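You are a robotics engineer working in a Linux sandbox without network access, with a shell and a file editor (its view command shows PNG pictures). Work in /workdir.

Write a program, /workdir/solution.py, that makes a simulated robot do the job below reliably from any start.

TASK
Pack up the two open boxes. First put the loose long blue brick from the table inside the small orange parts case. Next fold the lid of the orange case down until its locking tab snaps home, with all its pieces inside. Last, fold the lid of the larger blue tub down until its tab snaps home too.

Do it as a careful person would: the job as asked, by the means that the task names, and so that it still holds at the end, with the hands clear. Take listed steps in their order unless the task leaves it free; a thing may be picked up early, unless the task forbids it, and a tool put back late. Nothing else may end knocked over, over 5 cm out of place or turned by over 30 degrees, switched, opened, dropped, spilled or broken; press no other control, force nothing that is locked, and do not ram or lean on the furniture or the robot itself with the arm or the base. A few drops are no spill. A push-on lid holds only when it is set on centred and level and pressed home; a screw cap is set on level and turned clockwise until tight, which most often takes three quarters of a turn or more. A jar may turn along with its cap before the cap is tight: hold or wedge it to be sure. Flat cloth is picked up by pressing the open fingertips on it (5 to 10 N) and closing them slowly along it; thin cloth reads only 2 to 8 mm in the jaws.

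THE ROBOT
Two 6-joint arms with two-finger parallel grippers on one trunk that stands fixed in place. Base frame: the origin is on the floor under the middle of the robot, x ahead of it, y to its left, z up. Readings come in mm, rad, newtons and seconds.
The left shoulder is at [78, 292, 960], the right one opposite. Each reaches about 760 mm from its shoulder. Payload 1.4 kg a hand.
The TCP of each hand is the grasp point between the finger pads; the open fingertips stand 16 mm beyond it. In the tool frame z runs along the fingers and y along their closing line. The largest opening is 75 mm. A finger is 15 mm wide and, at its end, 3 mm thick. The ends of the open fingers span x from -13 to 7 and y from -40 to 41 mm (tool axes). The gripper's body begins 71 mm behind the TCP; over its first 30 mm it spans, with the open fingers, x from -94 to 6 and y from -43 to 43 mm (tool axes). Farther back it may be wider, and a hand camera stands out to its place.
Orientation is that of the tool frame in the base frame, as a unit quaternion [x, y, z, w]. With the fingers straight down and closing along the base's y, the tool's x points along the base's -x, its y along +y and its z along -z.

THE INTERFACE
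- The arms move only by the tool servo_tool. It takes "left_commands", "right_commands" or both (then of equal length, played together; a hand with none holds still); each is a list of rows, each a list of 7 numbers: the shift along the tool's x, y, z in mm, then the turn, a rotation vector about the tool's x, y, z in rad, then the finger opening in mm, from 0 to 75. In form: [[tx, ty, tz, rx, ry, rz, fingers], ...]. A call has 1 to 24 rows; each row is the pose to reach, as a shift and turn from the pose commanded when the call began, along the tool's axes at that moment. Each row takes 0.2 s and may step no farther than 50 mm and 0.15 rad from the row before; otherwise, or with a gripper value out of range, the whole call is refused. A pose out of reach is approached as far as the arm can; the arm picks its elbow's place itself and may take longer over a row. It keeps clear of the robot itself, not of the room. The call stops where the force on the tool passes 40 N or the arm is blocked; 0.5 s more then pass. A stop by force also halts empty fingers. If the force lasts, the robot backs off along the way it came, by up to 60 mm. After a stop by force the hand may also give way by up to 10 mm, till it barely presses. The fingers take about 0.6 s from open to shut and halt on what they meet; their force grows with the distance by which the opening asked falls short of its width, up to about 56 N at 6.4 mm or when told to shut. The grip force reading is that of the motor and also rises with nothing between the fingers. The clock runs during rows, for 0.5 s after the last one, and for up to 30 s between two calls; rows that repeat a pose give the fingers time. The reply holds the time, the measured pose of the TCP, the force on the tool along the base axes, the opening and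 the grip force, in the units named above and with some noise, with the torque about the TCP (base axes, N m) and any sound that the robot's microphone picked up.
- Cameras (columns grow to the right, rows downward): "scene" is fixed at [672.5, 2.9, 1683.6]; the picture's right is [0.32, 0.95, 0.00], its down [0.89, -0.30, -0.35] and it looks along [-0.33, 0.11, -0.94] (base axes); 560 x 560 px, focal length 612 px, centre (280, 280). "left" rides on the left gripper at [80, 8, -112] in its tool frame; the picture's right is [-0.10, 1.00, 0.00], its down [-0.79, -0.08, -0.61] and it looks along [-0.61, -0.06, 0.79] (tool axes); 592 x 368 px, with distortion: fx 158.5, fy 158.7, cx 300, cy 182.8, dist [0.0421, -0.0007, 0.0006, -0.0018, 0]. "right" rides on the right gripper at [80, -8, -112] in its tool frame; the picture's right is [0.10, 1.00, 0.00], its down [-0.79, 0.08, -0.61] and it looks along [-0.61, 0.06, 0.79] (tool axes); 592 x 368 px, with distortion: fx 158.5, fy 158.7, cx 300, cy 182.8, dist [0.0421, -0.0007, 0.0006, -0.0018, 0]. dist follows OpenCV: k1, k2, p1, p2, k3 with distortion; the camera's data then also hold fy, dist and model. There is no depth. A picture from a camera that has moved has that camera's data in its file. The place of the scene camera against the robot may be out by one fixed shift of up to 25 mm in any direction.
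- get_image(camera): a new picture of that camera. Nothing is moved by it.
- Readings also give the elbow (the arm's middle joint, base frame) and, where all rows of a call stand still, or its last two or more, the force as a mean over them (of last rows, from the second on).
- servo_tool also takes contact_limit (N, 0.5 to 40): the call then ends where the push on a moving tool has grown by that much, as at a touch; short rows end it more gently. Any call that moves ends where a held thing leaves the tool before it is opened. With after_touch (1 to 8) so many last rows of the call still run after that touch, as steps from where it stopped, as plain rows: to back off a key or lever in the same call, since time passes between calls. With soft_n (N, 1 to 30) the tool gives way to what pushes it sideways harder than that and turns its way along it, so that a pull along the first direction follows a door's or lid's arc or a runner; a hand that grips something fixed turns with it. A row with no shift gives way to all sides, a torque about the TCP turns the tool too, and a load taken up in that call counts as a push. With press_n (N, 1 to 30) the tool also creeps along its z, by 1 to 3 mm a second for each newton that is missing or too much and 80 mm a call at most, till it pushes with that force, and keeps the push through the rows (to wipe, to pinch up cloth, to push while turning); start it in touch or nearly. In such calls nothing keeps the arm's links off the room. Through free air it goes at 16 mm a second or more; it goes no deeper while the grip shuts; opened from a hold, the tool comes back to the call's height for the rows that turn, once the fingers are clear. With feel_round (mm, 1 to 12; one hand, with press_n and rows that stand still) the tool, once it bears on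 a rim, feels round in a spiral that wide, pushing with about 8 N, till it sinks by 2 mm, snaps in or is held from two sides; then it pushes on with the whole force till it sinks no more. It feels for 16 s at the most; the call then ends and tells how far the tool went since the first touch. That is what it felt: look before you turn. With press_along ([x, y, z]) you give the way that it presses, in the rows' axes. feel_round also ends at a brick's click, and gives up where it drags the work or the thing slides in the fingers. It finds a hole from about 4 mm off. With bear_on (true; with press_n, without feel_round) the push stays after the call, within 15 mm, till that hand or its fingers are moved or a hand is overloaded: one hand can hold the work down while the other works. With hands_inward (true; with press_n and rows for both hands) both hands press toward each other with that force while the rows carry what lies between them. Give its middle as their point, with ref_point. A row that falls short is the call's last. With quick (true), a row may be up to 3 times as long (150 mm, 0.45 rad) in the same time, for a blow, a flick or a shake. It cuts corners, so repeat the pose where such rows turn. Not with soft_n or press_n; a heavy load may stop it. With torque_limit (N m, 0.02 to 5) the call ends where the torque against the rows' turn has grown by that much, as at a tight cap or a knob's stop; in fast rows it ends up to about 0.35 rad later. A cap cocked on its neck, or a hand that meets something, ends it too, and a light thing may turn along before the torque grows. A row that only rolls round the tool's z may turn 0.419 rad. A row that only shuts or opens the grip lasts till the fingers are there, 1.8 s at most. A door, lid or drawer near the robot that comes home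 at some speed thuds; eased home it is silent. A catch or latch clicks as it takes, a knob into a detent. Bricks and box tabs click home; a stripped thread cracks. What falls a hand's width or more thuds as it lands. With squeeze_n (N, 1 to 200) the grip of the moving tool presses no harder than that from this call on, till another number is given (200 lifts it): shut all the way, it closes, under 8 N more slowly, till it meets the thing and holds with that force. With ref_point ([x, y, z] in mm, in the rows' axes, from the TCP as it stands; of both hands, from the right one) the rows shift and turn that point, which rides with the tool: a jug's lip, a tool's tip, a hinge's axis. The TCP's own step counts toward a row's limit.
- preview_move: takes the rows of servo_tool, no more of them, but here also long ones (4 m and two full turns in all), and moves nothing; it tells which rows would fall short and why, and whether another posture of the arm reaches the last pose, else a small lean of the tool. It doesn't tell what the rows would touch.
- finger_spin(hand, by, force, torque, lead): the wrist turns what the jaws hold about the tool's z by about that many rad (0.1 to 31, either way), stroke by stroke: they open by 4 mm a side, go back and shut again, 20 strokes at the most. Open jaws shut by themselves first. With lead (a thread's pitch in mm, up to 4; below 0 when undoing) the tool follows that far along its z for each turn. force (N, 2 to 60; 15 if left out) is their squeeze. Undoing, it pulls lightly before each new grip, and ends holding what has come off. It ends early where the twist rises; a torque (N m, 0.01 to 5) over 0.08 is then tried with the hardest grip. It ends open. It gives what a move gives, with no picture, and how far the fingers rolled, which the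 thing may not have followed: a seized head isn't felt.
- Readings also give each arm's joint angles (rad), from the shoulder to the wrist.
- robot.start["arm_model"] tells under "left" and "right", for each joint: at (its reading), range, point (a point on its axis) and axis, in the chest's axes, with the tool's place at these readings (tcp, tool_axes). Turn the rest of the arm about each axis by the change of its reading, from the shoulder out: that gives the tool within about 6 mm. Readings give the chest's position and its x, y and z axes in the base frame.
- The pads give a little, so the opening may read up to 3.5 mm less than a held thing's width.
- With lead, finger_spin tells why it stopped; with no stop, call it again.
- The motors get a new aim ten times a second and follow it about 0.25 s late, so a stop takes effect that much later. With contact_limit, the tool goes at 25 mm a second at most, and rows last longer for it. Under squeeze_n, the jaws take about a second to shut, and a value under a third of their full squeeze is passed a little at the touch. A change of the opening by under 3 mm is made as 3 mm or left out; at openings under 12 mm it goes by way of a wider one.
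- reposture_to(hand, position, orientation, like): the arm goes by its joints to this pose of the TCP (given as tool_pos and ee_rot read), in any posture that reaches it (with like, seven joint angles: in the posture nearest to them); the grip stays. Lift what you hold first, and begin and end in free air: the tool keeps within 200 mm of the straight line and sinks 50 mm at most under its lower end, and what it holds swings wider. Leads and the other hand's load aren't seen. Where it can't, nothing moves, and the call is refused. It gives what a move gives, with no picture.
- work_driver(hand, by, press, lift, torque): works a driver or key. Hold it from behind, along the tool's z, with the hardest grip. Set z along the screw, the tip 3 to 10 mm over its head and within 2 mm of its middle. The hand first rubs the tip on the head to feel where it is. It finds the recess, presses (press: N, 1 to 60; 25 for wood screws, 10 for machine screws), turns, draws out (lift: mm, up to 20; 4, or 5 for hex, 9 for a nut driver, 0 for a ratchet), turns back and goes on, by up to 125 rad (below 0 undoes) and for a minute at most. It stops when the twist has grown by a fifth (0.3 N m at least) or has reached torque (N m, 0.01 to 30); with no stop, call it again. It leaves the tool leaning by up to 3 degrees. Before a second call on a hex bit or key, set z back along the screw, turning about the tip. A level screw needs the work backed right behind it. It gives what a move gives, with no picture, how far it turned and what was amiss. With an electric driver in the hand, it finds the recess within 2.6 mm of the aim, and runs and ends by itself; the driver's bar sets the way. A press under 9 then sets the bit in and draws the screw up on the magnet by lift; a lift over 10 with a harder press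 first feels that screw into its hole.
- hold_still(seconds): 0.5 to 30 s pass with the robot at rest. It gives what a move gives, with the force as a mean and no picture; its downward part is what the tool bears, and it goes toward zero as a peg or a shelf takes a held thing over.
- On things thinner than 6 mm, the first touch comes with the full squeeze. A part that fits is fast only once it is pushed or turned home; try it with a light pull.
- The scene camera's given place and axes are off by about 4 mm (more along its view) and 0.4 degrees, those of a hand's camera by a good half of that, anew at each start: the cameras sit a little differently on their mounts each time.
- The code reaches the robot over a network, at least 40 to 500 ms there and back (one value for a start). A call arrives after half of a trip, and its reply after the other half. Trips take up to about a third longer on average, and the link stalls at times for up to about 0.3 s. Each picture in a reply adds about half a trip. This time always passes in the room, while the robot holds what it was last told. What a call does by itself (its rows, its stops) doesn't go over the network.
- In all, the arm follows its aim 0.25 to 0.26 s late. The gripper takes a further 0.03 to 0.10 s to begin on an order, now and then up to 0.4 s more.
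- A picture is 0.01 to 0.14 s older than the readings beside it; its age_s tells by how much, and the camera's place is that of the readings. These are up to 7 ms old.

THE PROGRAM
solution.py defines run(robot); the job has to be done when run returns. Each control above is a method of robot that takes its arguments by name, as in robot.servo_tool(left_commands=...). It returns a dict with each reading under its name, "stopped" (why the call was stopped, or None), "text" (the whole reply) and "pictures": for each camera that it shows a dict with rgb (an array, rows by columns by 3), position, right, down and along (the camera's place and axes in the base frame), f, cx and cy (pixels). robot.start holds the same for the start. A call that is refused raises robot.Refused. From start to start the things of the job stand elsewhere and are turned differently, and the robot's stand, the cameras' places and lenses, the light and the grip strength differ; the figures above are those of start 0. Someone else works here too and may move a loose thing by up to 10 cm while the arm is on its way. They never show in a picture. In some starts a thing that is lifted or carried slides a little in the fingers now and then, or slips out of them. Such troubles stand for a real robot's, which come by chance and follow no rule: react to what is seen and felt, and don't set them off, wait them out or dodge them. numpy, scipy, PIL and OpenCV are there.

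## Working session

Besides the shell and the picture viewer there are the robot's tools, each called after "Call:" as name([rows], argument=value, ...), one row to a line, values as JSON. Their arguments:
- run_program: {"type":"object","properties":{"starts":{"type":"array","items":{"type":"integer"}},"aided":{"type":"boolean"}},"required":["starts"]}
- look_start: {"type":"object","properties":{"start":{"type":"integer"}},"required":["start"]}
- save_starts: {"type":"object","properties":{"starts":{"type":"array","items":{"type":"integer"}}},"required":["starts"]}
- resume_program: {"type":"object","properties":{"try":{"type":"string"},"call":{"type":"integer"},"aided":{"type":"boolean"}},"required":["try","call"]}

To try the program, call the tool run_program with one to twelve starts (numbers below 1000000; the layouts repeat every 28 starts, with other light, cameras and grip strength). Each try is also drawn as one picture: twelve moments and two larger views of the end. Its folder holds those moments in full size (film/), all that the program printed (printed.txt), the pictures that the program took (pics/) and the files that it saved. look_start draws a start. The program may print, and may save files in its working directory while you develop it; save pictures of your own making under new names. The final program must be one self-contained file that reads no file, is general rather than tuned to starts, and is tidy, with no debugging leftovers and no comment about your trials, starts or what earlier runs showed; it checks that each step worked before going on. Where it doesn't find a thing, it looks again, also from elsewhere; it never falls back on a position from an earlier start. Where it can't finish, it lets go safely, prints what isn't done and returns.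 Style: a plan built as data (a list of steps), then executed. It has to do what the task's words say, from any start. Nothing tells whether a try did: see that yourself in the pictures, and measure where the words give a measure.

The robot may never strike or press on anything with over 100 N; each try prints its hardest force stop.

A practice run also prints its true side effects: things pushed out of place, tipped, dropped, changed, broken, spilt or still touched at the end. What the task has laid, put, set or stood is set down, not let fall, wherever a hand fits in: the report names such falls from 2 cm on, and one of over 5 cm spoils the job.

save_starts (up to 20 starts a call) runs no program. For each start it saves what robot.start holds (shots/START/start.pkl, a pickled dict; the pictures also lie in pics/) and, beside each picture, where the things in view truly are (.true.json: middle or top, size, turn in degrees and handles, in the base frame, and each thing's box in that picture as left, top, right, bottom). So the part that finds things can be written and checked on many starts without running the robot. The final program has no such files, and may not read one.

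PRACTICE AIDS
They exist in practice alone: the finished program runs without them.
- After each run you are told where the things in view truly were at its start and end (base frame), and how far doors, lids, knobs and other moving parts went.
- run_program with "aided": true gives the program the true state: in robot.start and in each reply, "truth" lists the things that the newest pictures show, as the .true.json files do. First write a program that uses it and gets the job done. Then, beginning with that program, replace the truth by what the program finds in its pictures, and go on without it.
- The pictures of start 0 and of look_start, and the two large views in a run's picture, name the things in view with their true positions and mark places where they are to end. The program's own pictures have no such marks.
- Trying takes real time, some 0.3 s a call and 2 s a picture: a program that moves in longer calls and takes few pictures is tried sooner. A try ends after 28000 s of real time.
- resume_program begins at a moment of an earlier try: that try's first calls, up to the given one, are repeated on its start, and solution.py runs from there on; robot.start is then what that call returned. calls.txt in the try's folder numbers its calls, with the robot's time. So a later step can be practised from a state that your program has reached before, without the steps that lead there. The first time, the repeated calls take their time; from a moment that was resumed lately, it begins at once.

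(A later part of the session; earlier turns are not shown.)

```bash
cd /workdir; cat src/b_see.py
```

```text
# ---------------------------------------------------------------- seeing

class View:
    """A picture with the pose and lens of its camera."""

    def __init__(self, picture):
        self.rgb = np.asarray(picture["rgb"], np.float32)
        self.hsv = cv2.split(cv2.cvtColor(cv2.GaussianBlur(self.rgb, (0, 0), 0.7) / 255, cv2.COLOR_RGB2HSV))
        axes = np.column_stack([picture["right"], picture["down"], picture["along"]])
        self.R = Rotation.from_matrix(axes).as_matrix()
        self.p = np.array(picture["position"], float)
        self.focal = np.array([picture["f"], picture.get("fy", picture["f"])], float)
        self.middle = np.array([picture["cx"], picture["cy"]], float) - 0.5
        self.dist = np.array(picture.get("dist", np.zeros(5)), float)

    def corrected(self, tcp, error):
        """The same picture with the camera's pose turned about the tcp and shifted by a hand's error."""
        view = copy.copy(self)
        view.R, view.p = error[0] @ self.R, tcp + error[1] + error[0] @ (self.p - tcp)
        return view

    def pixels(self, local):
        """Pixels of points that are given in the camera's axes."""
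        xy = local[..., :2] / np.maximum(local[..., 2:], 1.0)
        x, y = xy[..., 0], xy[..., 1]
        k1, k2, p1, p2, k3 = self.dist
        r = np.minimum(x * x + y * y, 9.0)
        gain = 1 + r * (k1 + r * (k2 + r * k3))
        bent = [x * gain + 2 * p1 * x * y + p2 * (r + 2 * x * x),
                y * gain + 2 * p2 * x * y + p1 * (r + 2 * y * y)]
        return np.stack(bent, -1) * self.focal + self.middle

    def project(self, points):
        return self.pixels((np.asarray(points, float) - self.p) @ self.R)

    def on_level(self, uv, z):
        """Where the rays through these pixels meet the height z."""
        flat = (np.asarray(uv, float) - self.middle) / self.focal
        flat = cv2.undistortPoints(flat.reshape(-1, 1, 2), np.eye(3), self.dist).reshape(-1, 2)
        rays = np.column_stack([flat, np.ones(len(flat))]) @ self.R.T
        return self.p + rays * ((z - self.p[2]) / np.minimum(rays[:, 2:], -0.02))

    def inside(self, uv, margin=2):
        return np.all((uv > margin) & (uv < np.array(self.rgb.shape[1::-1]) - 1 - margin), axis=-1)

    def coloured(self, hues, saturation=0.3):
        hue, purity, value = self.hsv
        return np.float32((hue > hues[0]) & (hue < hues[1]) & (purity > saturation) & (value > 0.1))

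    def blueness(self):
        red, _, blue = cv2.split(cv2.GaussianBlur(self.rgb, (0, 0), 0.6))
        return (blue - red) / (blue + red + 30)

    def blue(self, least):
        _, green, blue = cv2.split(cv2.GaussianBlur(self.rgb, (0, 0), 0.6))
        return (self.blueness() > least) & (blue > (1.05 + least / 2) * green) & (blue > 30)

    def brightness(self):
        return np.log(self.rgb.mean(axis=2) + 15)


def sample(image, uv, outside=0.0):
    """The image's values at an array of pixels."""
    where = np.clip(uv, -9, 9999).astype(np.float32)
    where = where.reshape(len(where), -1, 2)
    values = cv2.remap(image, where, None, cv2.INTER_LINEAR, borderValue=(outside,) * 3)
    return values.reshape(uv.shape[:-1] + image.shape[2:])


def ridges(brightness, sigma=1.0):
    """Second derivatives (xx, xy, yy), positive on thin bright lines."""
    smooth = cv2.GaussianBlur(brightness, (0, 0), sigma)
    return np.dstack([cv2.Sobel(smooth, cv2.CV_32F, 2 - k, k) / -4 for k in range(3)])


def edges(rgb, sigma=1.0):
    """Products of first derivatives (xx, xy, yy), large across a change of colour."""
    smooth = cv2.GaussianBlur(np.log(rgb + 15), (0, 0), sigma)
    dx, dy = (cv2.Sobel(smooth, cv2.CV_32F, 1 - k, k) / 8 for k in range(2))
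    return np.dstack([np.sum(u * v, axis=2) for u, v in ((dx, dx), (dx, dy), (dy, dy))])


def saturate(ridge):
    return np.maximum(ridge, 0) / (np.abs(ridge) + 0.03)


def search_rim(view, box):
    """The few best places and yaws (up to half a turn) for the box's rim, with their scores."""
    step, n = 1.6, 640
    middle = np.array([520.0, 0.0, TABLE + box.height])
    offsets = (np.dstack([*np.meshgrid(np.arange(n), np.arange(n)), np.full((n, n), n // 2)]) - n // 2) * step
    uv = view.project(middle + offsets)
    top = np.dstack([sample(view.brightness(), uv), sample(view.coloured(box.hues), uv), view.inside(uv, 4)])
    a, b = (int(round((h - 1) / step)) for h in box.half)
    found = []
    for yaw in np.arange(0, 180, 3.0):
        spin = cv2.getRotationMatrix2D((n // 2, n // 2), yaw, 1)
        light, colour, seen = cv2.split(cv2.warpAffine(top.astype(np.float32), spin, (n, n)))
        lines = saturate(ridges(light)[..., ::2]) * colour[..., None]
        lines = np.where(seen[..., None] > 0.99, lines, 0.25).astype(np.float32)
        across = cv2.blur(cv2.dilate(lines[..., 0], np.ones((1, 3))), (1, 2 * b - 10))
        along = cv2.blur(cv2.dilate(lines[..., 1], np.ones((3, 1))), (2 * a - 10, 1))
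        across, along = cv2.dilate(across, np.ones((1, 3))), cv2.dilate(along, np.ones((3, 1)))
        sides = [np.roll(along, s, 0) for s in (-b, b)]
        sides += [np.roll(across, s, 1) for s in ((-a, 0, a) if box.clear else (-a, a))]
        filled = cv2.blur(colour + 0.7 * (1 - seen), (2 * a, 2 * b))
        score = np.float32(sum(sides) / len(sides) * np.minimum(filled / 0.8, 1) ** 2)
        for _ in range(3):
            row, col = np.unravel_index(np.argmax(score), score.shape)
            spot = middle + turn(UP * np.radians(yaw)) @ offsets[row, col]
            found.append((score[row, col], replace(box, centre=spot - UP * box.height, yaw=yaw)))
            cv2.circle(score, (int(col), int(row)), 6, 0.0, -1)
    return sorted(found, key=lambda pair: -pair[0])[:12]


def rim_match(view, box, to_camera, spread, hidden=None):
    """Fit the box's rim to the thin bright lines of a picture.

    to_camera(x, points) puts points in the camera's axes for each row x of unknowns,
    which are expected within spread. Gives the best x and the share of the rim found.
    """
    points, ways = box.outline()
    curve = edges(view.rgb) if box.covered else ridges(view.brightness())
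    colour = cv2.dilate(view.coloured(box.hues, 0.2), np.ones((3, 3)))
    blind = np.zeros_like(colour) if hidden is None else hidden.astype(np.float32)

    def outline(x, every=1):
        uv = view.pixels(to_camera(x, points[::every]))
        way = view.pixels(to_camera(x, (points + ways)[::every])) - uv
        return uv, way[..., ::-1] * [1, -1] / (np.linalg.norm(way, axis=-1, keepdims=True) + 1e-9)

    def strength(h, nx, ny):
        return saturate(h[..., 0] * nx * nx + 2 * h[..., 1] * nx * ny + h[..., 2] * ny * ny)

    def settle(x):
        for reach in (3.0, 2.0, 1.5):
            uv, normal = (a[0] for a in outline(x[None]))
            steps = np.linspace(-reach, reach, 25)
            probes = uv[:, None] + normal[:, None] * steps[:, None]
            found = strength(sample(curve, probes), normal[:, :1], normal[:, 1:]) * sample(colour * (1 - blind), probes)
            peak = np.argmax(found * np.exp(-0.3 * (steps / reach) ** 2), axis=1)
            weight = found[np.arange(len(uv)), peak] * (peak % 24 > 0)
            aims = uv + normal * steps[peak, None]
            x = least_squares(
                lambda x: np.r_[weight * np.sum((view.pixels(to_camera(x[None], points))[0] - aims) * normal, 1),
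                                0.5 * x / spread], x, x_scale=spread, loss="soft_l1", f_scale=0.5).x
        uv, normal = (a[0] for a in outline(x[None]))
        seen = view.inside(uv) & (sample(blind, uv) < 0.5)
        found = strength(sample(curve, uv), *normal.T) * sample(colour, uv)
        return np.where(seen, found, 0.25).mean(), np.sum(seen & (found > 0.25)) / max(seen.sum(), len(uv) / 2), x

    angles = np.arange(12) * np.pi / 12
    lines = [np.where(blind > 0, 0.2, strength(curve, np.cos(t), np.sin(t)) * colour).astype(np.float32) for t in angles]
    rng = np.random.default_rng(0)
    tries = rng.normal(size=(12000, len(spread))) * spread
    height, width = colour.shape
    for slack in (5, 4, 3, 2, 2, 1, 1, 1):
        disc = cv2.getStructuringElement(cv2.MORPH_ELLIPSE, (2 * slack - 1,) * 2)
        wide = np.stack([cv2.GaussianBlur(cv2.dilate(m, disc), (0, 0), 0.5 * slack) for m in lines])
        uv, normal = outline(tries, 2)
        kind = np.round(np.arctan2(normal[..., 1], normal[..., 0]) * 12 / np.pi).astype(int) % 12
        col, row = np.moveaxis(np.clip(np.round(uv), 0, [width - 1, height - 1]).astype(int), -1, 0)
        score = np.where(view.inside(uv), wide[kind, row, col], 0.2).mean(axis=1)
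        best = tries[np.argsort(0.002 * np.sum((tries / spread) ** 2, axis=1) - score)[:120]]
        jitter = rng.multivariate_normal(np.zeros(len(spread)), np.cov(best.T), 4000) * 0.5
        tries = np.vstack([best, best[rng.integers(len(best), size=len(jitter))] + jitter])
    _, share, x = max((settle(x) for x in best[:3]), key=lambda fit: fit[0])
    return x, share


def track_box(view, box, shift=8.0, twist=4.0):
    """The box as the scene camera shows it near the given place, and the share of its rim found.

    Its height is fitted too, as the camera's own height is not known exactly.
    """
    sight = (box.centre - view.p) / (box.centre - view.p)[2]
    moves = np.array([[1, 0, 0], [0, 1, 0], sight])

    def to_camera(x, points):
        spins = Rotation.from_rotvec(np.radians(x[:, 3:]) * UP).as_matrix()
        moved = (points - box.centre) @ spins.transpose(0, 2, 1) + box.centre + (x[:, :3] @ moves)[:, None]
        return (moved - view.p) @ view.R

    x, share = rim_match(view, box, to_camera, np.array([shift, shift, 12.0, twist]))
    return replace(box, centre=box.centre + x[:3] @ moves, yaw=box.yaw + x[3]), share


def standing_out(view, box, part, beside):
    """How clearly a part has the box's colour while the places on both sides of it differ."""
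    smooth = np.log(view.rgb + 20)
    uv = view.project(part)
    if not view.inside(uv).all():
        return 0.0
    own = sample(smooth, uv).mean(axis=0)
    others = [np.linalg.norm(sample(smooth, view.project(b)).mean(axis=0) - own) for b in beside]
    return min(others) * sample(view.coloured(box.hues), uv).mean()


def tab_sign(view, box, angle):
    """How clearly the picture shows the lid's tab where it is with the lid at this angle."""
    patch = grid([-4, 0, 4], box.lid_length + np.array([4, 7, 10]), [0])
    return standing_out(view, box, box.on_lid(patch * [3.5, 1, 1], angle),
                        [box.on_lid(patch + [s, 0, 0], angle) for s in (-30, 30)])


def silhouette(view, box):
    """A mask of the box with its lid."""
    a, b = box.half
    mask = np.zeros(view.rgb.shape[:2], np.uint8)
    for part in (box.world(grid([2 - a, a - 2], [2 - b, b - 2], [0, box.height])),
                 box.on_lid(grid([-a, a], [0, box.lid_length], [-1.5, 1.5]), box.lid)):
        hull = cv2.convexHull(np.round(view.project(part) * 8).astype(np.int32))
        cv2.fillConvexPoly(mask, hull, 1, shift=3)
    return mask > 0


def overlap(view, box):
    """How well the box's silhouette agrees with the pixels of its colour, from 0 to 1."""
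    model, seen = silhouette(view, box), view.coloured(box.hues) > 0
    return np.sum(model & seen) / max(np.sum(model | seen), 1)


def lid_sign(view, box):
    """How clearly the picture shows the lid at the box's lid angle. The case's lid is clear but for its tab."""
    return tab_sign(view, box, box.lid) if box.clear else overlap(view, box) ** 4


def knuckle_sign(view, box):
    patch = grid([-3, 0, 3], box.half[1] + np.array([3.0, 4.0]), [box.height + 3])
    return sum(standing_out(view, box, box.world(patch + [s * 45, 0, 0]),
                            [box.world(patch + [s * x, 0, 0]) for x in (25, 65)]) for s in (-1, 1))


def find_box(view, box):
    """The box, searched all over the table, and the share of its rim found."""
    def both_ways(b):
        return [replace(b, yaw=wrap(b.yaw + d)) for d in (0, 180)]

    places = search_rim(view, box)
    if box.clear:
        found, share = track_box(view, places[0][1], 2.5, 1.5)
        return max(both_ways(found), key=lambda b: knuckle_sign(view, b) + lid_sign(view, b)), share
    rated = [(score * lid_sign(view, b), b) for score, place in places for b in both_ways(place)]
    return track_box(view, max(rated, key=lambda pair: pair[0])[1], 2.5, 1.5)


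def find_box_again(view, box):
    """A known box that may have been moved or had its lid turned, and the share of its outline found."""
    fits = [track_box(view, replace(box, lid=lid)) for lid in (LID_OPEN, LID_DOWN)]
    if max(share for _, share in fits) < 0.7:
        fits += [find_box(view, replace(box, lid=LID_OPEN)), track_box(view, replace(box, lid=LID_DOWN), 45.0, 12.0)]
    return max(fits, key=lambda fit: fit[1] ** 2 * lid_sign(view, fit[0]))


def find_tray(view):
    """The sorting tray as a block to keep clear of, if it is in view."""
    count, labels, stats, _ = cv2.connectedComponentsWithStats(np.uint8(view.coloured((140, 190), 0.2)))
    if count < 2 or stats[1:, cv2.CC_STAT_AREA].max() < 2000:
        return []
    uv = np.argwhere(labels == 1 + np.argmax(stats[1:, cv2.CC_STAT_AREA]))[:, ::-1]
    (x, y), (length, width), yaw = cv2.minAreaRect(np.float32(view.on_level(uv, TABLE + 26)[:, :2]))
    return [((x, y, TABLE + 13), turn(UP * np.radians(yaw)), (length / 2, width / 2, 13), 0)]


def fit_brick(view, uv, blue, guess):
    """The brick whose outline best matches how blue these pixels are, and the misfit."""
    def misfit(x, size):
        corners = grid([-0.5, 0.5], [-0.5, 0.5], [-0.5, 0.5]) * size * x[3]
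        corners = corners @ turn(UP * np.radians(x[2])).T + [x[0], x[1], guess[2]]
        hull = cv2.convexHull(np.float32(view.project(corners)))[:, 0].astype(float)
        normals = (np.roll(hull, -1, axis=0) - hull)[:, ::-1] * [1, -1]
        normals /= np.linalg.norm(normals, axis=1, keepdims=True) + 1e-9
        outside = np.max(uv @ normals.T - np.sum(hull * normals, axis=1), axis=1)
        return np.r_[0.5 - 0.5 * np.tanh(outside / 1.2) - blue, 8 * (x[3] - 1)]

    fits = []
    for size, handicap in ((BRICK, 1.0), (BRICK[[0, 2, 1]], 1.5)):
        for yaw in (0, 45, 90, 135):
            fit = least_squares(misfit, [guess[0], guess[1], yaw + 360, 1.0], args=(size,), diff_step=1e-4,
                                x_scale=[1, 1, 4, 0.05], bounds=([-np.inf] * 3 + [0.8], [np.inf] * 3 + [1.25]), max_nfev=25)
            fits.append((handicap * 2 * fit.cost / blue.sum(), Brick(np.r_[fit.x[:2], guess[2]], fit.x[2] % 180, size)))
    return min(fits, key=lambda fit: fit[0])


def find_brick(view, plausible):
    """The long blue brick, at a place for which plausible(place) holds, or None."""
    blueness, fits = view.blueness(), []
    for least in (0.3, 0.1, -0.05):  # glare may leave the brick pale
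        mask = view.blue(least)
        count, labels, stats, middles = cv2.connectedComponentsWithStats(np.uint8(mask))
        for label in np.flatnonzero(stats[1:, cv2.CC_STAT_AREA] > 25) + 1:
            guess = view.on_level(middles[label], TABLE + BRICK[2] / 2)[0]
            if not plausible(guess):
                continue
            blob = labels == label
            spots = view.on_level(np.argwhere(blob)[:, ::-1], guess[2])
            around = (cv2.dilate(np.uint8(blob), np.ones((9, 9))) > 0) & ~mask
            if not (22 < max(cv2.minAreaRect(np.float32(spots[:, :2]))[1]) < 70 and around.any()):
                continue
            full, ground = np.median(blueness[blob]), np.median(blueness[around])
            if full - ground > 0.2:
                share = np.clip((blueness[blob | around] - ground) / (full - ground), 0, 1)
                fits.append(fit_brick(view, np.argwhere(blob | around)[:, ::-1].astype(float), share, guess))
        misfit, brick = min(fits, key=lambda fit: fit[0], default=(1.0, None))
        if misfit < 0.08:
            break
    return brick if misfit < 0.15 else None


def compartment(case, half):
    """Points over the floor of one half (-1 or 1) of the case, a millimetre apart."""
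    return case.world(grid(half * np.arange(4, case.half[0] - 3), np.arange(3 - case.half[1], case.half[1] - 2), [FLOOR + 8]))


def emptier_half(view, case):
    tint = np.log(view.rgb[..., 0] + 20) - np.log(view.rgb[..., 1] + 20)
    return min((-1, 1), key=lambda half: sample(tint, view.project(compartment(case, half))).std())


def shows_brick(view, case, empty):
    """Whether the blue brick lies in the case. In the half that was empty, even a pale blue counts."""
    return any(sample(np.float32(view.blue(least)), view.project(compartment(case, half))).sum() > 150
               for half, least in ((empty, 0.0), (-empty, 0.4)))


def hand_error(view, box, tcp, known, spread):
    """How the hand that took this picture truly stands to the box, against its reading tcp.

    Gives the turn and shift from the reading to the truth, sought around the known ones,
    and the share of the rim found.
    """
    def to_camera(x, points):
        spins = Rotation.from_rotvec(x[:, :3]).as_matrix() @ known[0]
        return ((points - (tcp + known[1] + x[:, 3:])[:, None]) @ spins + tcp - view.p) @ view.R

    x, share = rim_match(view, box, to_camera, np.repeat(spread, 3))
    return (turn(x[:3]) @ known[0], known[1] + x[3:]), share
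```

```bash
cd /workdir; grep -n -i "click\|STEP\|snap the\|heard" runs/006_start13/printed.txt | cut -c1-330; echo; grep -n -i "click\|STEP\|snap the\|heard" runs/006_start26/printed.txt | cut -c1-330
```

```text
2:STEP find the boxes
10:STEP put the blue brick into the orange case
65:STEP fold down the lid of the orange case
80:STEP snap the orange case shut
91: 71 t=120.0 r snap_lid>press_until_click n=3 tip=[ 543.5 -123.2  808.9] lag=[16.7  5.6 31.6] [ 1.9 -4.7 -0. ] F=[-1.9, -1.7, 6.7] op=0.0/44.7
92: 72 t=121.2 r snap_lid>press_until_click n=3 tip=[ 543.4 -122.9  807.1] lag=[26.1  9.2 45.5] [ 2.7 -7.   0. ] F=[-0.1, 0.0, 11.6] op=0.0/44.4
93: 73 t=122.2 r snap_lid>press_until_click n=3 tip=[ 544.4 -123.8  807.2] lag=[37.1 11.8 60.8] [ 3.7 -9.6 -0.1] F=[-8.0, -3.3, 1.6] op=0.0/0.1 heard: click stops so far: 1, the hardest at 40 N stopped in row 2 (right hand): the force on the tool passed its limit at 40 N (the readings are from after the stop); the commanded pose
94:snap the orange case shut: the right arm stopped short (stopped in row 2 (right hand): the force on the tool passed its limit at 40 N (the readings are from after the stop); the commanded pose is now the measured one)
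114: 89 t=152.2 r snap_lid>press_until_click n=3 tip=[ 555.2 -122.8  809.1] lag=[17.5  5.9 31.7] [ 1.7 -4.8 -0.1] F=[4.6, 1.9, 9.9] op=0.0/0.1 stops so far: 1, the hardest at 40 N
115: 90 t=153.4 r snap_lid>press_until_click n=3 tip=[ 554.8 -122.4  807.4] lag=[26.7  9.5 45.6] [ 2.6 -7.2  0. ] F=[4.5, 1.8, 12.8] op=0.0/0.0 stops so far: 1, the hardest at 40 N
116: 91 t=154.6 r snap_lid>press_until_click n=3 tip=[ 554.4 -122.4  806. ] lag=[36.5 12.9 59.3] [ 3.4 -9.3 -0. ] F=[-8.6, -4.0, 16.1] op=0.0/0.1 stops so far: 1, the hardest at 40 N
117: 92 t=155.8 r snap_lid>press_until_click n=3 tip=[ 554.2 -122.   804.8] lag=[46.9 16.9 72.7] [  4.3 -11.8  -0. ] F=[2.4, 0.7, 20.0] op=0.0/0.1 stops so far: 1, the hardest at 40 N
118: 93 t=157.0 r snap_lid>press_until_click n=3 tip=[ 553.4 -122.2  803. ] lag=[57.2 20.4 84.9] [  5.2 -14.1  -0.1] F=[-0.4, -1.4, 22.5] op=0.0/0.2 stops so far: 1, the hardest at 40 N
119: 94 t=158.3 r snap_lid>press_until_click n=3 tip=[ 552.3 -122.3  800.3] lag=[67.6 24.3 95.8] [  6.  -16.2  -0.1] F=[-0.3, 0.2, 26.8] op=0.0/0.2 stops so far: 1, the hardest at 40 N
120: 95 t=159.5 r snap_lid>press_until_click n=3 tip=[ 549.8 -122.7  793.9] lag=[ 77.1  28.  102.3] [  6.5 -17.8  -0.1] F=[-4.8, -1.0, 28.5] op=0.0/0.1 stops so far: 1, the hardest at 40 N
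121: 96 t=160.2 r snap_lid>press_until_click n=3 tip=[ 554.4 -122.9  807.7] lag=[ 93.4  32.  128.2] [  7.8 -22.   -0.3] F=[-7.4, -2.7, 2.1] op=0.0/0.0 stops so far: 2, the hardest at 40 N stopped in row 1 (right hand): the arm was blocked (hand on something outside); the commanded pose is now the measured one
122:snap the orange case shut: the right arm stopped short (stopped in row 1 (right hand): the arm was blocked (hand on something outside); the commanded pose is now the measured one)
144:114 t=192.4 r snap_lid>press_until_click n=7 tip=[ 551.5 -123.3  806.5] lag=[16.7  6.  28.9] [ 1.7 -4.4  0.1] F=[-3.3, -2.3, 10.4] op=0.0/0.0 stops so far: 2, the hardest at 40 N
145:115 t=193.7 r snap_lid>press_until_click n=3 tip=[ 551.5 -123.1  805. ] lag=[26.   9.3 42.8] [ 2.4 -6.5  0. ] F=[-0.1, -0.1, 15.0] op=0.0/0.0 stops so far: 2, the hardest at 40 N
146:116 t=194.9 r snap_lid>press_until_click n=3 tip=[ 551.4 -123.1  804. ] lag=[35.7 12.6 56.8] [ 3.2 -8.9 -0. ] F=[3.4, 1.1, 18.1] op=0.0/0.0 stops so far: 2, the hardest at 40 N
147:117 t=196.1 r snap_lid>press_until_click n=3 tip=[ 551.3 -122.7  802.2] lag=[45.8 16.5 69.4] [  4.1 -11.1  -0. ] F=[0.2, -1.1, 22.0] op=0.0/0.0 stops so far: 2, the hardest at 40 N
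148:118 t=197.3 r snap_lid>press_until_click n=3 tip=[ 549.4 -122.9  799.4] lag=[54.7 20.1 80.7] [  4.6 -13.1   0. ] F=[-3.9, -1.3, 24.6] op=0.0/0.0 stops so far: 2, the hardest at 40 N
149:119 t=198.5 r snap_lid>press_until_click n=3 tip=[ 548.8 -123.4  796.7] lag=[65.2 23.5 91.4] [  5.4 -15.2   0. ] F=[2.2, 0.8, 29.1] op=0.0/0.1 stops so far: 2, the hardest at 40 N
150:120 t=199.8 r snap_lid>press_until_click n=3 tip=[ 551.9 -123.9  808.3] lag=[ 79.4  26.9 115.6] [  6.4 -18.8   0. ] F=[-11.2, -4.5, 4.5] op=0.0/0.0 stops so far: 3, the hardest at 40 N stopped in row 3 (right hand): the arm was blocked (hand on something outside); the commanded pose is now the measured one
151:snap the orange case shut: the right arm stopped short (stopped in row 3 (right hand): the arm was blocked (hand on something outside); the commanded pose is now the measured one)
174:139 t=233.4 r snap_lid>press_until_click n=6 tip=[ 555.3 -121.6  806.3] lag=[17.2  6.4 29.2] [ 1.6 -4.3 -0.1] F=[-9.1, -3.2, 10.2] op=0.0/0.0 stops so far: 3, the hardest at 40 N
175:140 t=234.6 r snap_lid>press_until_click n=3 tip=[ 555.8 -121.7  805.1] lag=[27.4  9.5 43.7] [ 2.6 -6.7 -0.1] F=[3.2, 1.4, 14.9] op=0.0/0.0 stops so far: 3, the hardest at 40 N
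176:141 t=235.8 r snap_lid>press_until_click n=3 tip=[ 555.  -121.2  803.8] lag=[36.9 13.5 57.8] [ 3.3 -9.  -0. ] F=[-5.7, -3.1, 17.3] op=0.0/0.0 stops so far: 3, the hardest at 40 N
177:142 t=237.1 r snap_lid>press_until_click n=3 tip=[ 554.6 -121.2  802. ] lag=[47.2 17.1 70.7] [  4.2 -11.4  -0.1] F=[2.6, 0.4, 21.3] op=0.0/0.1 stops so far: 3, the hardest at 40 N
178:143 t=238.3 r snap_lid>press_until_click n=3 tip=[ 553.1 -121.   799.9] lag=[56.8 21.1 82.7] [  4.9 -13.7   0. ] F=[2.0, 1.0, 25.9] op=0.0/0.0 stops so far: 3, the hardest at 40 N
179:144 t=239.5 r snap_lid>press_until_click n=3 tip=[ 551.4 -121.6  793.7] lag=[66.8 24.6 90.1] [  5.6 -15.3  -0. ] F=[-1.3, -1.3, 27.8] op=0.0/0.0 stops so far: 3, the hardest at 40 N
180:145 t=240.8 r snap_lid>press_until_click n=3 tip=[ 556.2 -121.7  807.8] lag=[ 83.   28.5 117. ] [  6.6 -19.6  -0.1] F=[-7.4, -2.6, 2.7] op=0.0/0.0 stops so far: 4, the hardest at 40 N stopped in row 3 (right hand): the arm was blocked (hand on something outside); the commanded pose is now the measured one
181:snap the orange case shut: the right arm stopped short (stopped in row 3 (right hand): the arm was blocked (hand on something outside); the commanded pose is now the measured one)
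187:STEP take the hands away
188:Not done: snap the orange case shut; fold down the lid of the blue tub; snap the blue tub shut

2:STEP find the boxes
10:STEP put the blue brick into the orange case
49:STEP fold down the lid of the orange case
63:STEP snap the orange case shut
72: 54 t=108.1 r snap_lid>touch_down n=2 tip=[524.2 -93.5 812.5] lag=[ 3.3  1.3 13.8] [ 0.7 -0.9 -0.1] F=[2.8, 0.7, 5.4] op=0.0/38.0 heard: click
74: 56 t=110.3 r snap_lid>press_until_click n=2 tip=[524.8 -93.6 811.4] lag=[ 0.5 -0.3  1.3] [ 0.1 -0.1  0. ] F=[-0.4, 0.2, 1.1] op=0.0/38.9
79:STEP fold down the lid of the blue tub
98:STEP snap the blue tub shut
108: 86 t=176.0 l snap_lid>touch_down n=2 tip=[487.  364.8 826.6] lag=[ 1.7 -0.9  9.1] [-0.  -0.7 -0.4] F=[0.7, -0.3, 3.6] op=0.0/44.0 heard: click
110:snap the blue tub shut: the left hand meets nothing at the height it expects
127:101 t=200.5 l snap_lid>press_until_click n=2 tip=[498.9 358.2 840.8] lag=[ 7.   0.8 20.3] [ 0.5 -2.4 -0.1] F=[-6.2, -0.9, 5.4] op=0.0/43.6
128:102 t=201.6 l snap_lid>press_until_click n=2 tip=[499.2 358.2 840.4] lag=[11.1  1.9 30.3] [ 0.8 -3.9 -0. ] F=[5.1, 1.1, 11.6] op=0.0/43.9
129:103 t=202.8 l snap_lid>press_until_click n=2 tip=[498.9 358.3 839.3] lag=[15.1  3.1 39.6] [ 1.1 -4.8 -0. ] F=[4.4, 1.0, 15.7] op=0.0/43.2
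130:104 t=204.0 l snap_lid>press_until_click n=2 tip=[499.  358.4 838.4] lag=[19.6  4.4 48.9] [ 1.4 -6.1  0. ] F=[-1.7, -0.5, 16.6] op=0.0/44.0
131:105 t=205.2 l snap_lid>press_until_click n=2 tip=[498.8 359.  837.5] lag=[24.3  6.3 58. ] [ 1.4 -7.   0.1] F=[-2.5, 0.6, 20.6] op=0.0/43.7
132:106 t=206.3 l snap_lid>press_until_click n=2 tip=[498.9 357.5 836.5] lag=[29.4  6.1 67. ] [ 1.8 -8.2 -0.1] F=[-1.0, -0.3, 24.2] op=0.0/43.4
133:107 t=207.3 l snap_lid>press_until_click n=2 tip=[497.2 356.5 834.4] lag=[33.2  6.4 74.6] [ 2. -9. -0.] F=[-2.4, 1.0, 26.5] op=0.0/43.8
134:108 t=208.4 l snap_lid>press_until_click n=2 tip=[496.2 356.2 830. ] lag=[37.7  7.5 79.9] [  2.2 -10.   -0. ] F=[-0.2, 1.4, 28.6] op=0.0/44.1
135:109 t=211.1 l snap_lid>press_until_click n=10 tip=[499.1 358.1 842.6] lag=[ 0.1 -1.3  0.8] [-0.2 -0.  -0.1] F=[1.8, 0.2, 1.8] op=0.0/43.9
137:snap the blue tub shut: the tab of the blue tub has not snapped home
152:122 t=233.8 l snap_lid>press_until_click n=2 tip=[497.  359.1 841.5] lag=[ 6.9  0.7 20.6] [ 0.6 -2.5 -0.2] F=[-1.6, -1.0, 7.1] op=0.0/43.5
153:123 t=234.9 l snap_lid>press_until_click n=2 tip=[497.  359.1 840.7] lag=[10.7  1.9 30.2] [ 0.7 -3.6 -0.1] F=[2.6, 1.6, 12.4] op=0.0/43.9
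154:124 t=236.0 l snap_lid>press_until_click n=2 tip=[496.5 359.6 839.8] lag=[14.4  3.5 39.4] [ 1.  -4.6 -0. ] F=[-4.6, -0.9, 12.5] op=0.0/43.5
155:125 t=237.1 l snap_lid>press_until_click n=2 tip=[496.7 359.2 838.9] lag=[19.   4.3 48.6] [ 1.3 -5.6 -0.1] F=[-2.3, 0.4, 16.9] op=0.0/44.0
156:126 t=238.2 l snap_lid>press_until_click n=2 tip=[496.7 359.4 838.2] lag=[23.5  5.8 57.9] [ 1.6 -6.9 -0. ] F=[4.2, 1.4, 22.3] op=0.0/43.8
157:127 t=239.3 l snap_lid>press_until_click n=2 tip=[495.9 358.6 836.6] lag=[27.7  6.3 66.1] [ 2.  -8.  -0.1] F=[0.5, 1.0, 25.3] op=0.0/44.1
158:128 t=240.4 l snap_lid>press_until_click n=2 tip=[495.  359.1 835.1] lag=[32.   8.1 74.3] [ 2.1 -8.9  0. ] F=[2.1, 0.5, 27.5] op=0.0/44.1
159:129 t=241.5 l snap_lid>press_until_click n=2 tip=[493.8 358.6 830.4] lag=[36.2  9.1 79.1] [ 2.3 -9.8  0. ] F=[-1.8, 0.7, 29.1] op=0.0/44.1
160:130 t=244.1 l snap_lid>press_until_click n=10 tip=[496.3 360.7 843.2] lag=[-0.5  0.3  1.4] [-0.2  0.2  0.1] F=[2.5, -0.6, 0.9] op=0.0/43.9
162:snap the blue tub shut: the tab of the blue tub has not snapped home
177:143 t=266.7 l snap_lid>press_until_click n=2 tip=[498.  358.6 841.3] lag=[ 6.6  0.6 20.5] [ 0.5 -2.5  0. ] F=[-1.7, -0.5, 6.1] op=0.0/44.0
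178:144 t=267.8 l snap_lid>press_until_click n=2 tip=[498.1 358.4 840.3] lag=[10.4  1.4 29.9] [ 0.8 -3.6  0.1] F=[-0.6, 0.9, 10.1] op=0.0/43.7
179:145 t=268.9 l snap_lid>press_until_click n=2 tip=[498.  358.2 839.1] lag=[14.5  2.2 39. ] [ 1.  -4.6 -0. ] F=[-3.7, -0.5, 12.1] op=0.0/43.9
180:146 t=269.9 l snap_lid>press_until_click n=2 tip=[498.3 357.3 838.6] lag=[19.1  2.4 48.6] [ 1.2 -5.7 -0. ] F=[2.3, 1.0, 17.0] op=0.0/44.1
181:147 t=271.0 l snap_lid>press_until_click n=2 tip=[498.1 358.7 837.6] lag=[23.6  5.  57.6] [ 1.5 -7.   0.1] F=[1.8, 0.6, 21.4] op=0.0/43.8
182:148 t=272.1 l snap_lid>press_until_click n=2 tip=[498.1 357.9 836.7] lag=[28.4  5.4 66.5] [ 1.8 -8.2  0. ] F=[-0.8, -0.5, 23.8] op=0.0/43.8
183:149 t=273.2 l snap_lid>press_until_click n=2 tip=[496.4 357.8 834.4] lag=[32.   6.5 73.9] [ 1.9 -8.8  0. ] F=[1.8, 0.9, 28.0] op=0.0/43.9
184:150 t=274.2 l snap_lid>press_until_click n=2 tip=[495.7 358.  831.7] lag=[36.7  8.1 80.8] [ 2.1 -9.8  0. ] F=[3.5, 0.8, 30.9] op=0.0/43.9
185:151 t=276.9 l snap_lid>press_until_click n=10 tip=[497.9 359.8 842.7] lag=[-0.3 -0.1  0.9] [-0.4  0.1  0.1] F=[-0.3, -0.1, 1.5] op=0.0/43.4
187:snap the blue tub shut: the tab of the blue tub has not snapped home
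190:STEP take the hands away
191:Not done: snap the blue tub shut
```

```bash
cd /workdir; sed -n 80,113p runs/006_start13/printed.txt | cut -c1-260; echo; sed -n 98,127p runs/006_start26/printed.txt | cut -c1-260
```

```text
STEP snap the orange case shut
 62 t=107.3 r snap_lid>face>peer>travel n=16 tip=[ 552.6 -169.6  887.8] lag=[-1.8 -1.9  1.7] [-0.3  0.4 -0.6] F=[0.1, 0.1, 0.9] op=0.0/44.5
 63 PIC right snap_lid>face>align case=[585, -150, 782],-136,0 lid=2.6 lid=115 brick=[560, -173, 770],44,0
       hand_error [-2.7  3.6  2.3] [-13.1 -10.9  -9.7] share=0.92
 64 t=112.5 r snap_lid>travel n=16 tip=[ 536.3 -126.5  858. ] lag=[ 0.3 -0.5  4.1] [ 0.6 -0.3  0.5] F=[-12.9, -5.8, -2.4] op=0.0/44.7
 65 t=113.4 r snap_lid>travel n=1 tip=[ 542.  -124.7  856. ] lag=[ 0.4 -0.8  3. ] [ 0.6 -0.3  0.5] F=[-8.1, -3.2, -1.5] op=0.0/44.5
 66 t=114.4 r snap_lid n=2 tip=[ 540.5 -125.5  831.3] lag=[-0.9 -1.4  1.4] [0.2 0.2 0.2] F=[4.7, 2.1, 1.4] op=0.0/45.0
 67 t=115.8 r snap_lid>touch_down n=4 tip=[ 543.3 -123.7  817.3] lag=[1.7 0.3 7.2] [ 0.6 -0.5  0.3] F=[-0.6, -0.2, 2.3] op=0.0/44.9
 68 t=116.8 r snap_lid>touch_down n=2 tip=[ 543.4 -123.8  811.8] lag=[1.8 0.2 8.7] [ 0.6 -0.5  0.3] F=[0.0, -0.2, 2.0] op=0.0/44.3
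 69 t=117.8 r snap_lid>touch_down n=2 tip=[ 544.  -122.9  805.5] lag=[2.4 1.1 9.4] [ 0.6 -0.6  0.2] F=[4.2, 1.1, 4.1] op=0.0/44.5
 70 t=118.8 r snap_lid>touch_down n=2 tip=[ 544.3 -122.8  804.3] lag=[ 2.7  1.2 15.2] [ 0.6 -0.6  0.1] F=[5.9, 1.5, 7.0] op=0.0/44.8
 71 t=120.0 r snap_lid>press_until_click n=3 tip=[ 543.5 -123.2  808.9] lag=[16.7  5.6 31.6] [ 1.9 -4.7 -0. ] F=[-1.9, -1.7, 6.7] op=0.0/44.7
 72 t=121.2 r snap_lid>press_until_click n=3 tip=[ 543.4 -122.9  807.1] lag=[26.1  9.2 45.5] [ 2.7 -7.   0. ] F=[-0.1, 0.0, 11.6] op=0.0/44.4
 73 t=122.2 r snap_lid>press_until_click n=3 tip=[ 544.4 -123.8  807.2] lag=[37.1 11.8 60.8] [ 3.7 -9.6 -0.1] F=[-8.0, -3.3, 1.6] op=0.0/0.1 heard: click stops so far: 1, the hardest at 40 N stopped in row 2 (right hand): the force on the tool passed its limit
snap the orange case shut: the right arm stopped short (stopped in row 2 (right hand): the force on the tool passed its limit at 40 N (the readings are from after the stop); the commanded pose is now the measured one)
 74 t=123.4 r survey>let_go>grip n=3 tip=[ 544.5 -123.4  807.6] lag=[0.  0.4 0.4] [ 0.  -0.1 -0. ] F=[-2.8, -1.3, -0.2] op=0.0/0.1 stops so far: 1, the hardest at 40 N
 75 t=124.8 r survey>let_go>rise n=4 tip=[ 540.5 -124.7  842.5] lag=[ -3.7  -1.2 -10. ] [-0.4  1.2  0.1] F=[-1.2, -1.2, -0.9] op=0.0/0.2 stops so far: 1, the hardest at 40 N
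 76 t=128.7 r survey>park>travel n=16 tip=[ 323.3 -398.4  980.1] lag=[ 2.7 -1.9 -2.5] [-0.3  0.7  0.4] F=[5.9, -1.3, 3.0] op=0.0/0.0 stops so far: 1, the hardest at 40 N
 77 t=130.0 r survey>park>travel n=3 tip=[ 253.4 -423.3  982.8] lag=[ 1.  -1.7 -1.2] [-0.6  0.9  0.5] F=[5.6, -1.8, 3.8] op=0.0/0.0 stops so far: 1, the hardest at 40 N
 78 PIC scene survey case=[585, -151, 782],-136,0 lid=-0  tub=[553, 295, 798],-135,0 lid=115 brick=[560, -173, 770],44,0
       find_box_again [ 580.4 -152.5  777.1] -135.6 lid=2.6 share=1.00
       find_box_again [546.9 294.5 777.2] -134.7 lid=115.0 share=0.99
       find_brick None
 79 t=138.4 r snap_lid>face>peer>travel n=15 tip=[ 542.7 -188.9  905. ] lag=[-4.6 -3.3 -0.7] [-0.2  0.4 -0.7] F=[-5.5, -0.6, -0.6] op=0.0/0.0 stops so far: 1, the hardest at 40 N
 80 PIC right snap_lid>face>align case=[585, -151, 782],-136,0 lid=-0 lid=115 brick=[560, -173, 770],44,0
       hand_error [-2.5  3.1  1.2] [ -3.1  -8.5 -10.9] share=0.93
 81 t=143.6 r snap_lid>travel n=16 tip=[ 551.3 -124.4  854.4] lag=[-1.1 -0.5  1.5] [0.6 0.1 0.2] F=[-10.5, -4.0, -1.7] op=0.0/0.1 stops so far: 1, the hardest at 40 N
 82 t=144.7 r snap_lid n=2 tip=[ 549.3 -124.1  829.8] lag=[-3.1 -0.2 -0.1] [0.4 0.6 0.3] F=[4.7, 0.9, 0.8] op=0.0/0.1 stops so far: 1, the hardest at 40 N
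 83 t=145.5 r snap_lid>settle n=1 tip=[ 551.1 -124.6  829.7] lag=[-3.8 -0.6 -0.3] [0.1 0.4 0.2] F=[-5.8, -3.5, -0.2] op=0.0/0.1 stops so far: 1, the hardest at 40 N
 84 t=146.9 r snap_lid>touch_down n=4 tip=[ 554.  -123.6  814.1] lag=[-1.1  0.3  3.9] [ 0.3 -0.2  0.2] F=[1.6, 0.0, 2.0] op=0.0/0.0 stops so far: 1, the hardest at 40 N
 85 t=147.9 r snap_lid>touch_down n=2 tip=[ 555.2 -123.3  809.1] lag=[0.1 0.6 5.9] [ 0.3 -0.3  0.2] F=[-0.5, -0.1, 1.5] op=0.0/0.0 stops so far: 1, the hardest at 40 N
 86 t=148.9 r snap_lid>touch_down n=2 tip=[ 555.7 -123.2  802.6] lag=[0.6 0.7 6.4] [ 0.4 -0.3  0.2] F=[0.1, -0.3, 1.7] op=0.0/0.1 stops so far: 1, the hardest at 40 N
 87 t=149.9 r snap_lid>touch_down n=2 tip=[ 555.5 -122.8  799.9] lag=[ 0.4  1.1 10.7] [ 0.4 -0.3  0.2] F=[6.1, 1.1, 5.8] op=0.0/0.0 stops so far: 1, the hardest at 40 N
 88 t=151.0 r snap_lid>touch_down n=2 tip=[ 555.5 -122.9  799.1] lag=[ 0.4  1.  16.9] [ 0.4 -0.3  0.2] F=[3.3, 1.3, 8.8] op=0.0/0.1 stops so far: 1, the hardest at 40 N

STEP snap the blue tub shut
 78 t=165.5 l snap_lid>face>peer>travel n=9 tip=[480.7 332.2 963.8] lag=[-2.8  1.1  0.9] [-0.2  0.5  0.7] F=[-5.4, -0.7, -1.0] op=0.0/44.1
 79 PIC left snap_lid>face>align case=[556, -112, 782],-136,0 lid=-0  tub=[531, 326, 798],-137,0 lid=2.6 brick=[535, -136, 770],-139,0 brick=[739, 138, 770],28,0
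       hand_error [-1.5  2.9  4.7] [ -0.1 -11.7 -10. ] share=0.79
 80 t=169.3 l snap_lid>travel n=8 tip=[485.8 363.5 889.3] lag=[ 0.6 -2.   2.5] [ 0.1 -0.6 -0.6] F=[-4.9, -0.8, -2.0] op=0.0/44.1
 81 t=170.4 l snap_lid n=2 tip=[485.  365.3 868.8] lag=[-0.2 -0.2  5. ] [-0.1 -0.6 -0.4] F=[0.9, -1.2, 1.3] op=0.0/43.7
 82 t=171.3 l snap_lid>settle n=1 tip=[484.  364.7 862. ] lag=[-1.1 -0.9  2.3] [-0.2  0.  -0.4] F=[-9.5, -1.8, -1.7] op=0.0/43.6
 83 t=172.8 l snap_lid>touch_down n=4 tip=[486.7 364.9 845.6] lag=[ 1.5 -0.7  7.2] [-0.1 -0.6 -0.4] F=[-0.9, -0.7, 1.1] op=0.0/43.9
 84 t=173.8 l snap_lid>touch_down n=2 tip=[486.7 364.8 837.8] lag=[ 1.5 -0.8  6.4] [-0.1 -0.6 -0.4] F=[-0.4, -0.5, 1.7] op=0.0/44.0
 85 t=174.9 l snap_lid>touch_down n=2 tip=[487.6 365.3 832.8] lag=[ 2.3 -0.3  8.3] [-0.1 -0.7 -0.4] F=[1.7, -0.2, 2.1] op=0.0/43.4
 86 t=176.0 l snap_lid>touch_down n=2 tip=[487.  364.8 826.6] lag=[ 1.7 -0.9  9.1] [-0.  -0.7 -0.4] F=[0.7, -0.3, 3.6] op=0.0/44.0 heard: click
 87 t=177.1 l snap_lid>touch_down n=2 tip=[487.1 364.8 826.2] lag=[ 1.8 -0.9 15.7] [-0.  -0.7 -0.4] F=[2.2, 0.4, 6.6] op=0.0/43.9
snap the blue tub shut: the left hand meets nothing at the height it expects
 88 t=178.4 l survey>let_go>grip n=3 tip=[487.1 364.8 826.2] lag=[ 1.8 -0.9 15.7] [-0.  -0.7 -0.4] F=[3.4, 0.5, 6.7] op=0.0/43.9
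 89 t=180.2 l survey>let_go>rise n=6 tip=[484.9 364.  862.7] lag=[-1.8 -0.7 -8.4] [-0.3  1.3 -0. ] F=[-2.4, -0.2, -2.6] op=0.0/44.0
 90 t=183.2 l survey>park>travel n=11 tip=[255.5 420.1 984.5] lag=[ 2.9 -1.4  0.5] [ 0.1 -0.  -0.1] F=[3.3, 0.7, 2.6] op=0.0/44.2
 91 PIC scene survey case=[556, -112, 782],-136,0 lid=-0  tub=[531, 325, 798],-137,0 lid=-0 brick=[535, -136, 770],-139,0
       find_box_again [538.1 316.3 773.9] -137.2 lid=2.6 share=0.90
       find_brick None
 92 t=188.7 l snap_lid>face>peer>travel n=9 tip=[488.1 324.7 960.3] lag=[-6.1  0.7 -2.6] [0.1 0.4 0.4] F=[-5.3, -0.6, -1.8] op=0.0/43.7
 93 PIC left snap_lid>face>align case=[556, -112, 782],-136,0 lid=-0  tub=[531, 325, 798],-137,0 lid=-0 brick=[535, -136, 770],-139,0 brick=[739, 138, 770],28,0
       hand_error [0.1 4.3 2.3] [ 13.4 -19.7  -5.7] share=0.81
 94 t=192.7 l snap_lid>travel n=9 tip=[497.2 357.7 888.8] lag=[-0.4 -2.3  2. ] [-0.2 -0.5 -0.7] F=[-8.2, -1.7, -1.9] op=0.0/43.8
 95 t=193.8 l snap_lid n=2 tip=[498.5 358.  869.2] lag=[ 0.9 -2.   5.4] [-0.2 -0.5 -0.7] F=[0.5, 0.8, 1.8] op=0.0/43.9
 96 t=194.7 l snap_lid>settle n=1 tip=[498.9 359.5 866.2] lag=[ 2.  -2.1  6.7] [-0.2 -0.9 -0.5] F=[0.6, -0.7, 0.7] op=0.0/43.9
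 97 t=196.1 l snap_lid>touch_down n=4 tip=[497.4 359.1 843.7] lag=[ 0.6 -2.5  6.2] [-0.2 -0.6 -0.4] F=[1.3, 0.1, 1.8] op=0.0/43.9
 98 t=197.2 l snap_lid>touch_down n=2 tip=[498.8 359.6 837.2] lag=[ 1.9 -2.   6.7] [-0.2 -0.8 -0.4] F=[-0.8, 0.6, 1.1] op=0.0/44.3
 99 t=198.3 l snap_lid>touch_down n=2 tip=[498.5 359.4 829.9] lag=[ 1.7 -2.2  6.4] [-0.2 -0.7 -0.3] F=[0.4, -0.5, 2.7] op=0.0/43.8
100 t=199.4 l snap_lid>touch_down n=2 tip=[499.  359.4 829.2] lag=[ 2.1 -2.2 12.7] [-0.2 -0.8 -0.3] F=[3.6, 0.3, 6.1] op=0.0/44.0
101 t=200.5 l snap_lid>press_until_click n=2 tip=[498.9 358.2 840.8] lag=[ 7.   0.8 20.3] [ 0.5 -2.4 -0.1] F=[-6.2, -0.9, 5.4] op=0.0/43.6
```

```bash
cd /workdir; cat dev/show.py dev/off.py; ls runs/006_start26 runs/006_start26/pics | head -70; cat dev/dry.py
```

```text
def loadpic(f):
    p=json.load(open(f[:-4]+'.json')); p['rgb']=cv2.imread(f)[:,:,::-1].copy(); return p
def cam_tcp(v,side):
    s=1 if side=='left' else -1
    A=Rotation.from_matrix(np.array([[-.1*s,1,0],[-.79,-.08*s,-.61],[-.61,-.06*s,.79]]).T).as_matrix()
    R=v.R@A.T; return R,v.p-R@[80,8*s,-112]
def corrected(v,tcp,err):
    import copy; w=copy.copy(v); w.R=err[0]@v.R; w.p=tcp+err[1]+err[0]@(v.p-tcp); return w
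def overlay(v,boxes,k=2,col=(0,255,0),im=None):
    if im is None: im=cv2.resize(np.uint8(v.rgb[:,:,::-1]),None,fx=k,fy=k,interpolation=cv2.INTER_CUBIC)
    for b in boxes:
        a=b.half[0]; L=b.lid_length
        P=np.vstack([b.outline()[0][::2],b.on_lid(grid([-a,a],np.linspace(0,L,8),[0]),b.lid),b.on_lid(grid(np.linspace(-a,a,10),[L],[0]),b.lid)])
        for u in (v.project(P)+.5)*k-.5:
            if np.abs(u).max()<5000: cv2.circle(im,tuple(np.round(u*16).astype(int)),14,col,-1,cv2.LINE_AA,4)
    return im
def mont(ims,out,cols):
    H=max(i.shape[0] for i in ims); W=max(i.shape[1] for i in ims)
    rows=(len(ims)+cols-1)//cols; M=np.zeros((rows*H,cols*W,3),np.uint8)
    for n,i in enumerate(ims): M[n//cols*H:n//cols*H+i.shape[0],n%cols*W:n%cols*W+i.shape[1]]=i
    cv2.imwrite(out,M,[cv2.IMWRITE_JPEG_QUALITY,92])

def load_run(d):
    """pictures of a dev run: (n, camera, view, info, case, tub truth)"""
    import os
    log=pickle.load(open(d+'/log.pkl','rb')); n=int(d.split('start')[-1])
    files=[f for f in sorted(glob.glob(d+'/pics/*.png')) if not os.path.basename(f).startswith('000')]
    pics=[e for e in log if e[0]=='pic']; out=[]; last={}
    for f,(_,k,cam,info,tr) in zip(files,pics):
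        assert f.endswith(cam+'.png')
        T={} if not tr else {t['name']:t for t in (tr if isinstance(tr,list) else tr['things'])}
        last.update(T); tb={}
        for name,B in(('case',CASE),('tub',TUB)):
            try: tb[name]=true_box(last,B)
            except KeyError: pass
        out.append((f,cam,info,tb,dict(last)))
    return out
def pview(f,info):
    p=dict(info['pic']); p['rgb']=cv2.imread(f)[:,:,::-1].copy(); return View(p)
import sys,time,json,pickle,glob
exec(''.join(open(f).read() for f in sorted(glob.glob('src/*.py'))))
np.set_printoptions(precision=2,suppress=True,linewidth=200)
class Fake:
    def __init__(s,n): s.start=pickle.load(open(f'shots/{n}/start.pkl','rb'))
def true_box(T,B):
    n='parts case' if B.clear else 'spares tub'; L=T['lid of the '+n]
    yaw=T[n]['yaw'] if n in T else bearing(L['axis'])+180
    b=replace(B,centre=np.zeros(3),yaw=yaw,lid=L['now'])
    return replace(b,centre=(np.array(L['pivot'])-b.on_lid([0,0,0],0))*[1,1,0]+TABLE*UP)
def truth(n):
    T={t['name']:t for t in json.load(open(f'shots/{n}/pics/000_scene.true.json'))['things']}
    b=T['two-by-four brick']
    return true_box(T,CASE),true_box(T,TUB),np.array(b['centre']),b['yaw']
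runs/006_start26:
calls.txt
film
film.png
log.pkl
pics
printed.txt
solution.py

runs/006_start26/pics:
000_left.json
000_left.png
000_right.json
000_right.png
000_scene.json
000_scene.png
005_scene.json
005_scene.png
008_right.json
008_right.png
013_right.json
013_right.png
018_right.json
018_right.png
025_right.json
025_right.png
031_right.json
031_right.png
043_right.json
043_right.png
045_right.json
045_right.png
059_scene.json
059_scene.png
061_right.json
061_right.png
076_scene.json
076_scene.png
080_right.json
080_right.png
098_scene.json
098_scene.png
100_left.json
100_left.png
114_scene.json
114_scene.png
116_left.json
116_left.png
138_scene.json
138_scene.png
140_left.json
140_left.png
161_scene.json
161_scene.png
163_left.json
163_left.png
184_scene.json
184_scene.png
# kinematic dry run of the plan on true positions: no pictures, ideal arms
exec(open('dev/off.py').read())
class Dry(Fake):
    class Refused(Exception): pass
    def __init__(s,n):
        Fake.__init__(s,n); s.r={k:v for k,v in s.start.items() if k!='pictures'}; s.rows=0; s.width=16
        s.ch={k:Chain(s.start['arm_model'][k],np.array(s.start['chest position'])) for k in('left','right')}
    def servo_tool(s,**kw):
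        side='left' if 'left_commands' in kw else 'right'; rows=np.array(kw[side+'_commands']); assert len(rows)<=24
        R0=Rotation.from_quat(s.r[side+'_ee_rot']).as_matrix(); p0=np.array(s.r[side+'_tool_pos']); r=s.r=dict(s.r); prev=np.zeros(7); s.rows+=len(rows)+3
        r['text']='click'; r['stopped']=None
        for row in rows:
            assert np.linalg.norm(row[:3]-prev[:3])<=50 and np.linalg.norm(rotvec(turn(prev[3:6]).T@turn(row[3:6])))<=0.15 and 0<=row[6]<=75; prev=row
            R,p=R0@turn(row[3:6]),p0+R0@row[:3]; q=s.ch[side].solve(R,p,0.0)
            if q is None: r['text']='out of reach'; print('   OUT OF REACH',side,p); break
            r[side+'_ee_rot']=Rotation.from_matrix(R).as_quat(); r[side+'_tool_pos']=p; r[side+'_joint angles']=np.insert(q,2,0); r[side+'_opening']=max(row[6],s.width)
        return r
def dry(n,brick=None,plan=None):
    rb=Dry(n); job=Job(rb); case,tub,c,yaw=truth(n); job.boxes=dict(case=case,tub=tub); job.brick=brick or Brick(c,yaw%180,BRICK); job.empty_half=1
    job.fixtures=[TABLE_BLOCK,lamp_block(tub),*find_tray(View(rb.start['pictures']['scene']))]
    def align(arm,*a): arm.aligned=True
    job.look=lambda c:None; job.align=align; job.brick_near=lambda arm,p,w:state['b']
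    out=[]; state=dict(b=job.brick,k=0)
    def packed(): job.face(job.arms['right'],'case'); state['k']+=1; return state['k']>1
    job.brick_packed=packed
    def aside(arm): state['b']=Job.set_aside(job,arm); return state['b']
    job.set_aside=aside
    def touch(self,level): R,p=self.pose; self.move((R,p+UP*(level-lowest(R,p))))
    Arm.touch_down=touch
    def press(self):
        q=self.joints; F=[f for f in range(8,41,4) if self.chain.solve(*self.chain.pose(q+self.chain.yielding(q,-f*UP)),0.04) is not None]
        out.append(f'F{max(F)}'); self.clicked=True
    Arm.press_until_click=press
    def choose(self,options,obstacles,opening,*a):
        who=sys._getframe(1).f_code.co_name
        P=_choose(self,options,obstacles,opening,*a); R=P[0][0]; Q=[self.solve(p) for p in P]
        g=f"g{min(self.gap(q,obstacles,w) for q,w in zip(Q,np.broadcast_to(opening,len(Q)))):.0f} s{max(map(self.chain.strain,Q)):.1f}".replace(' s0.0','')
        if who=='fold_lid':
            b=sys._getframe(1).f_locals['box']; rb.width=2.5
            out.append(f"fold({b.lid_angle(P[8][1]):.0f},{b.lid_angle(P[11][1]-(P[9][1]-P[8][1])):.0f} {g})")
        else: out.append(f"{who[:5]}{self.side[0]}({bearing(np.cross(R[:,1],UP)):.0f},{np.degrees(np.arccos(-R[2,2])):.0f} {g})")
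        if who=='grasp_poses': rb.width=16 if abs(R[:,1]@heading(state['b'].yaw))<.7 else 32
        return P
    Arm.choose=choose; t=time.time()
    def route(self,goal,obstacles):
        N=_route(self,goal,obstacles); g=[self.gap(q,obstacles,self.opening) for a,b in zip(N,N[1:]) for q in np.linspace(a,b,20)]
        if min(g)<min(g[0],g[-1],22)-2: out.append(f'!route{min(g):.0f}')
        return N
    Arm.route=route
    try:
        job.clear_hands()
        for words,action,args,_ in PLAN[1:plan]: action(job,*args)
    except Failed as f: out.append('FAILED '+str(f))
    print(n,f'{rb.rows*.2:.0f}s cpu{time.time()-t:.0f}',*[o for i,o in enumerate(out) if not(o.startswith('peer') and i) and not(i and o==out[i-1])])
_choose=Arm.choose; _route=Arm.route
if __name__=='__main__':
    for n in map(int,sys.argv[1:]) if len(sys.argv)>1 else range(28): dry(n)
```

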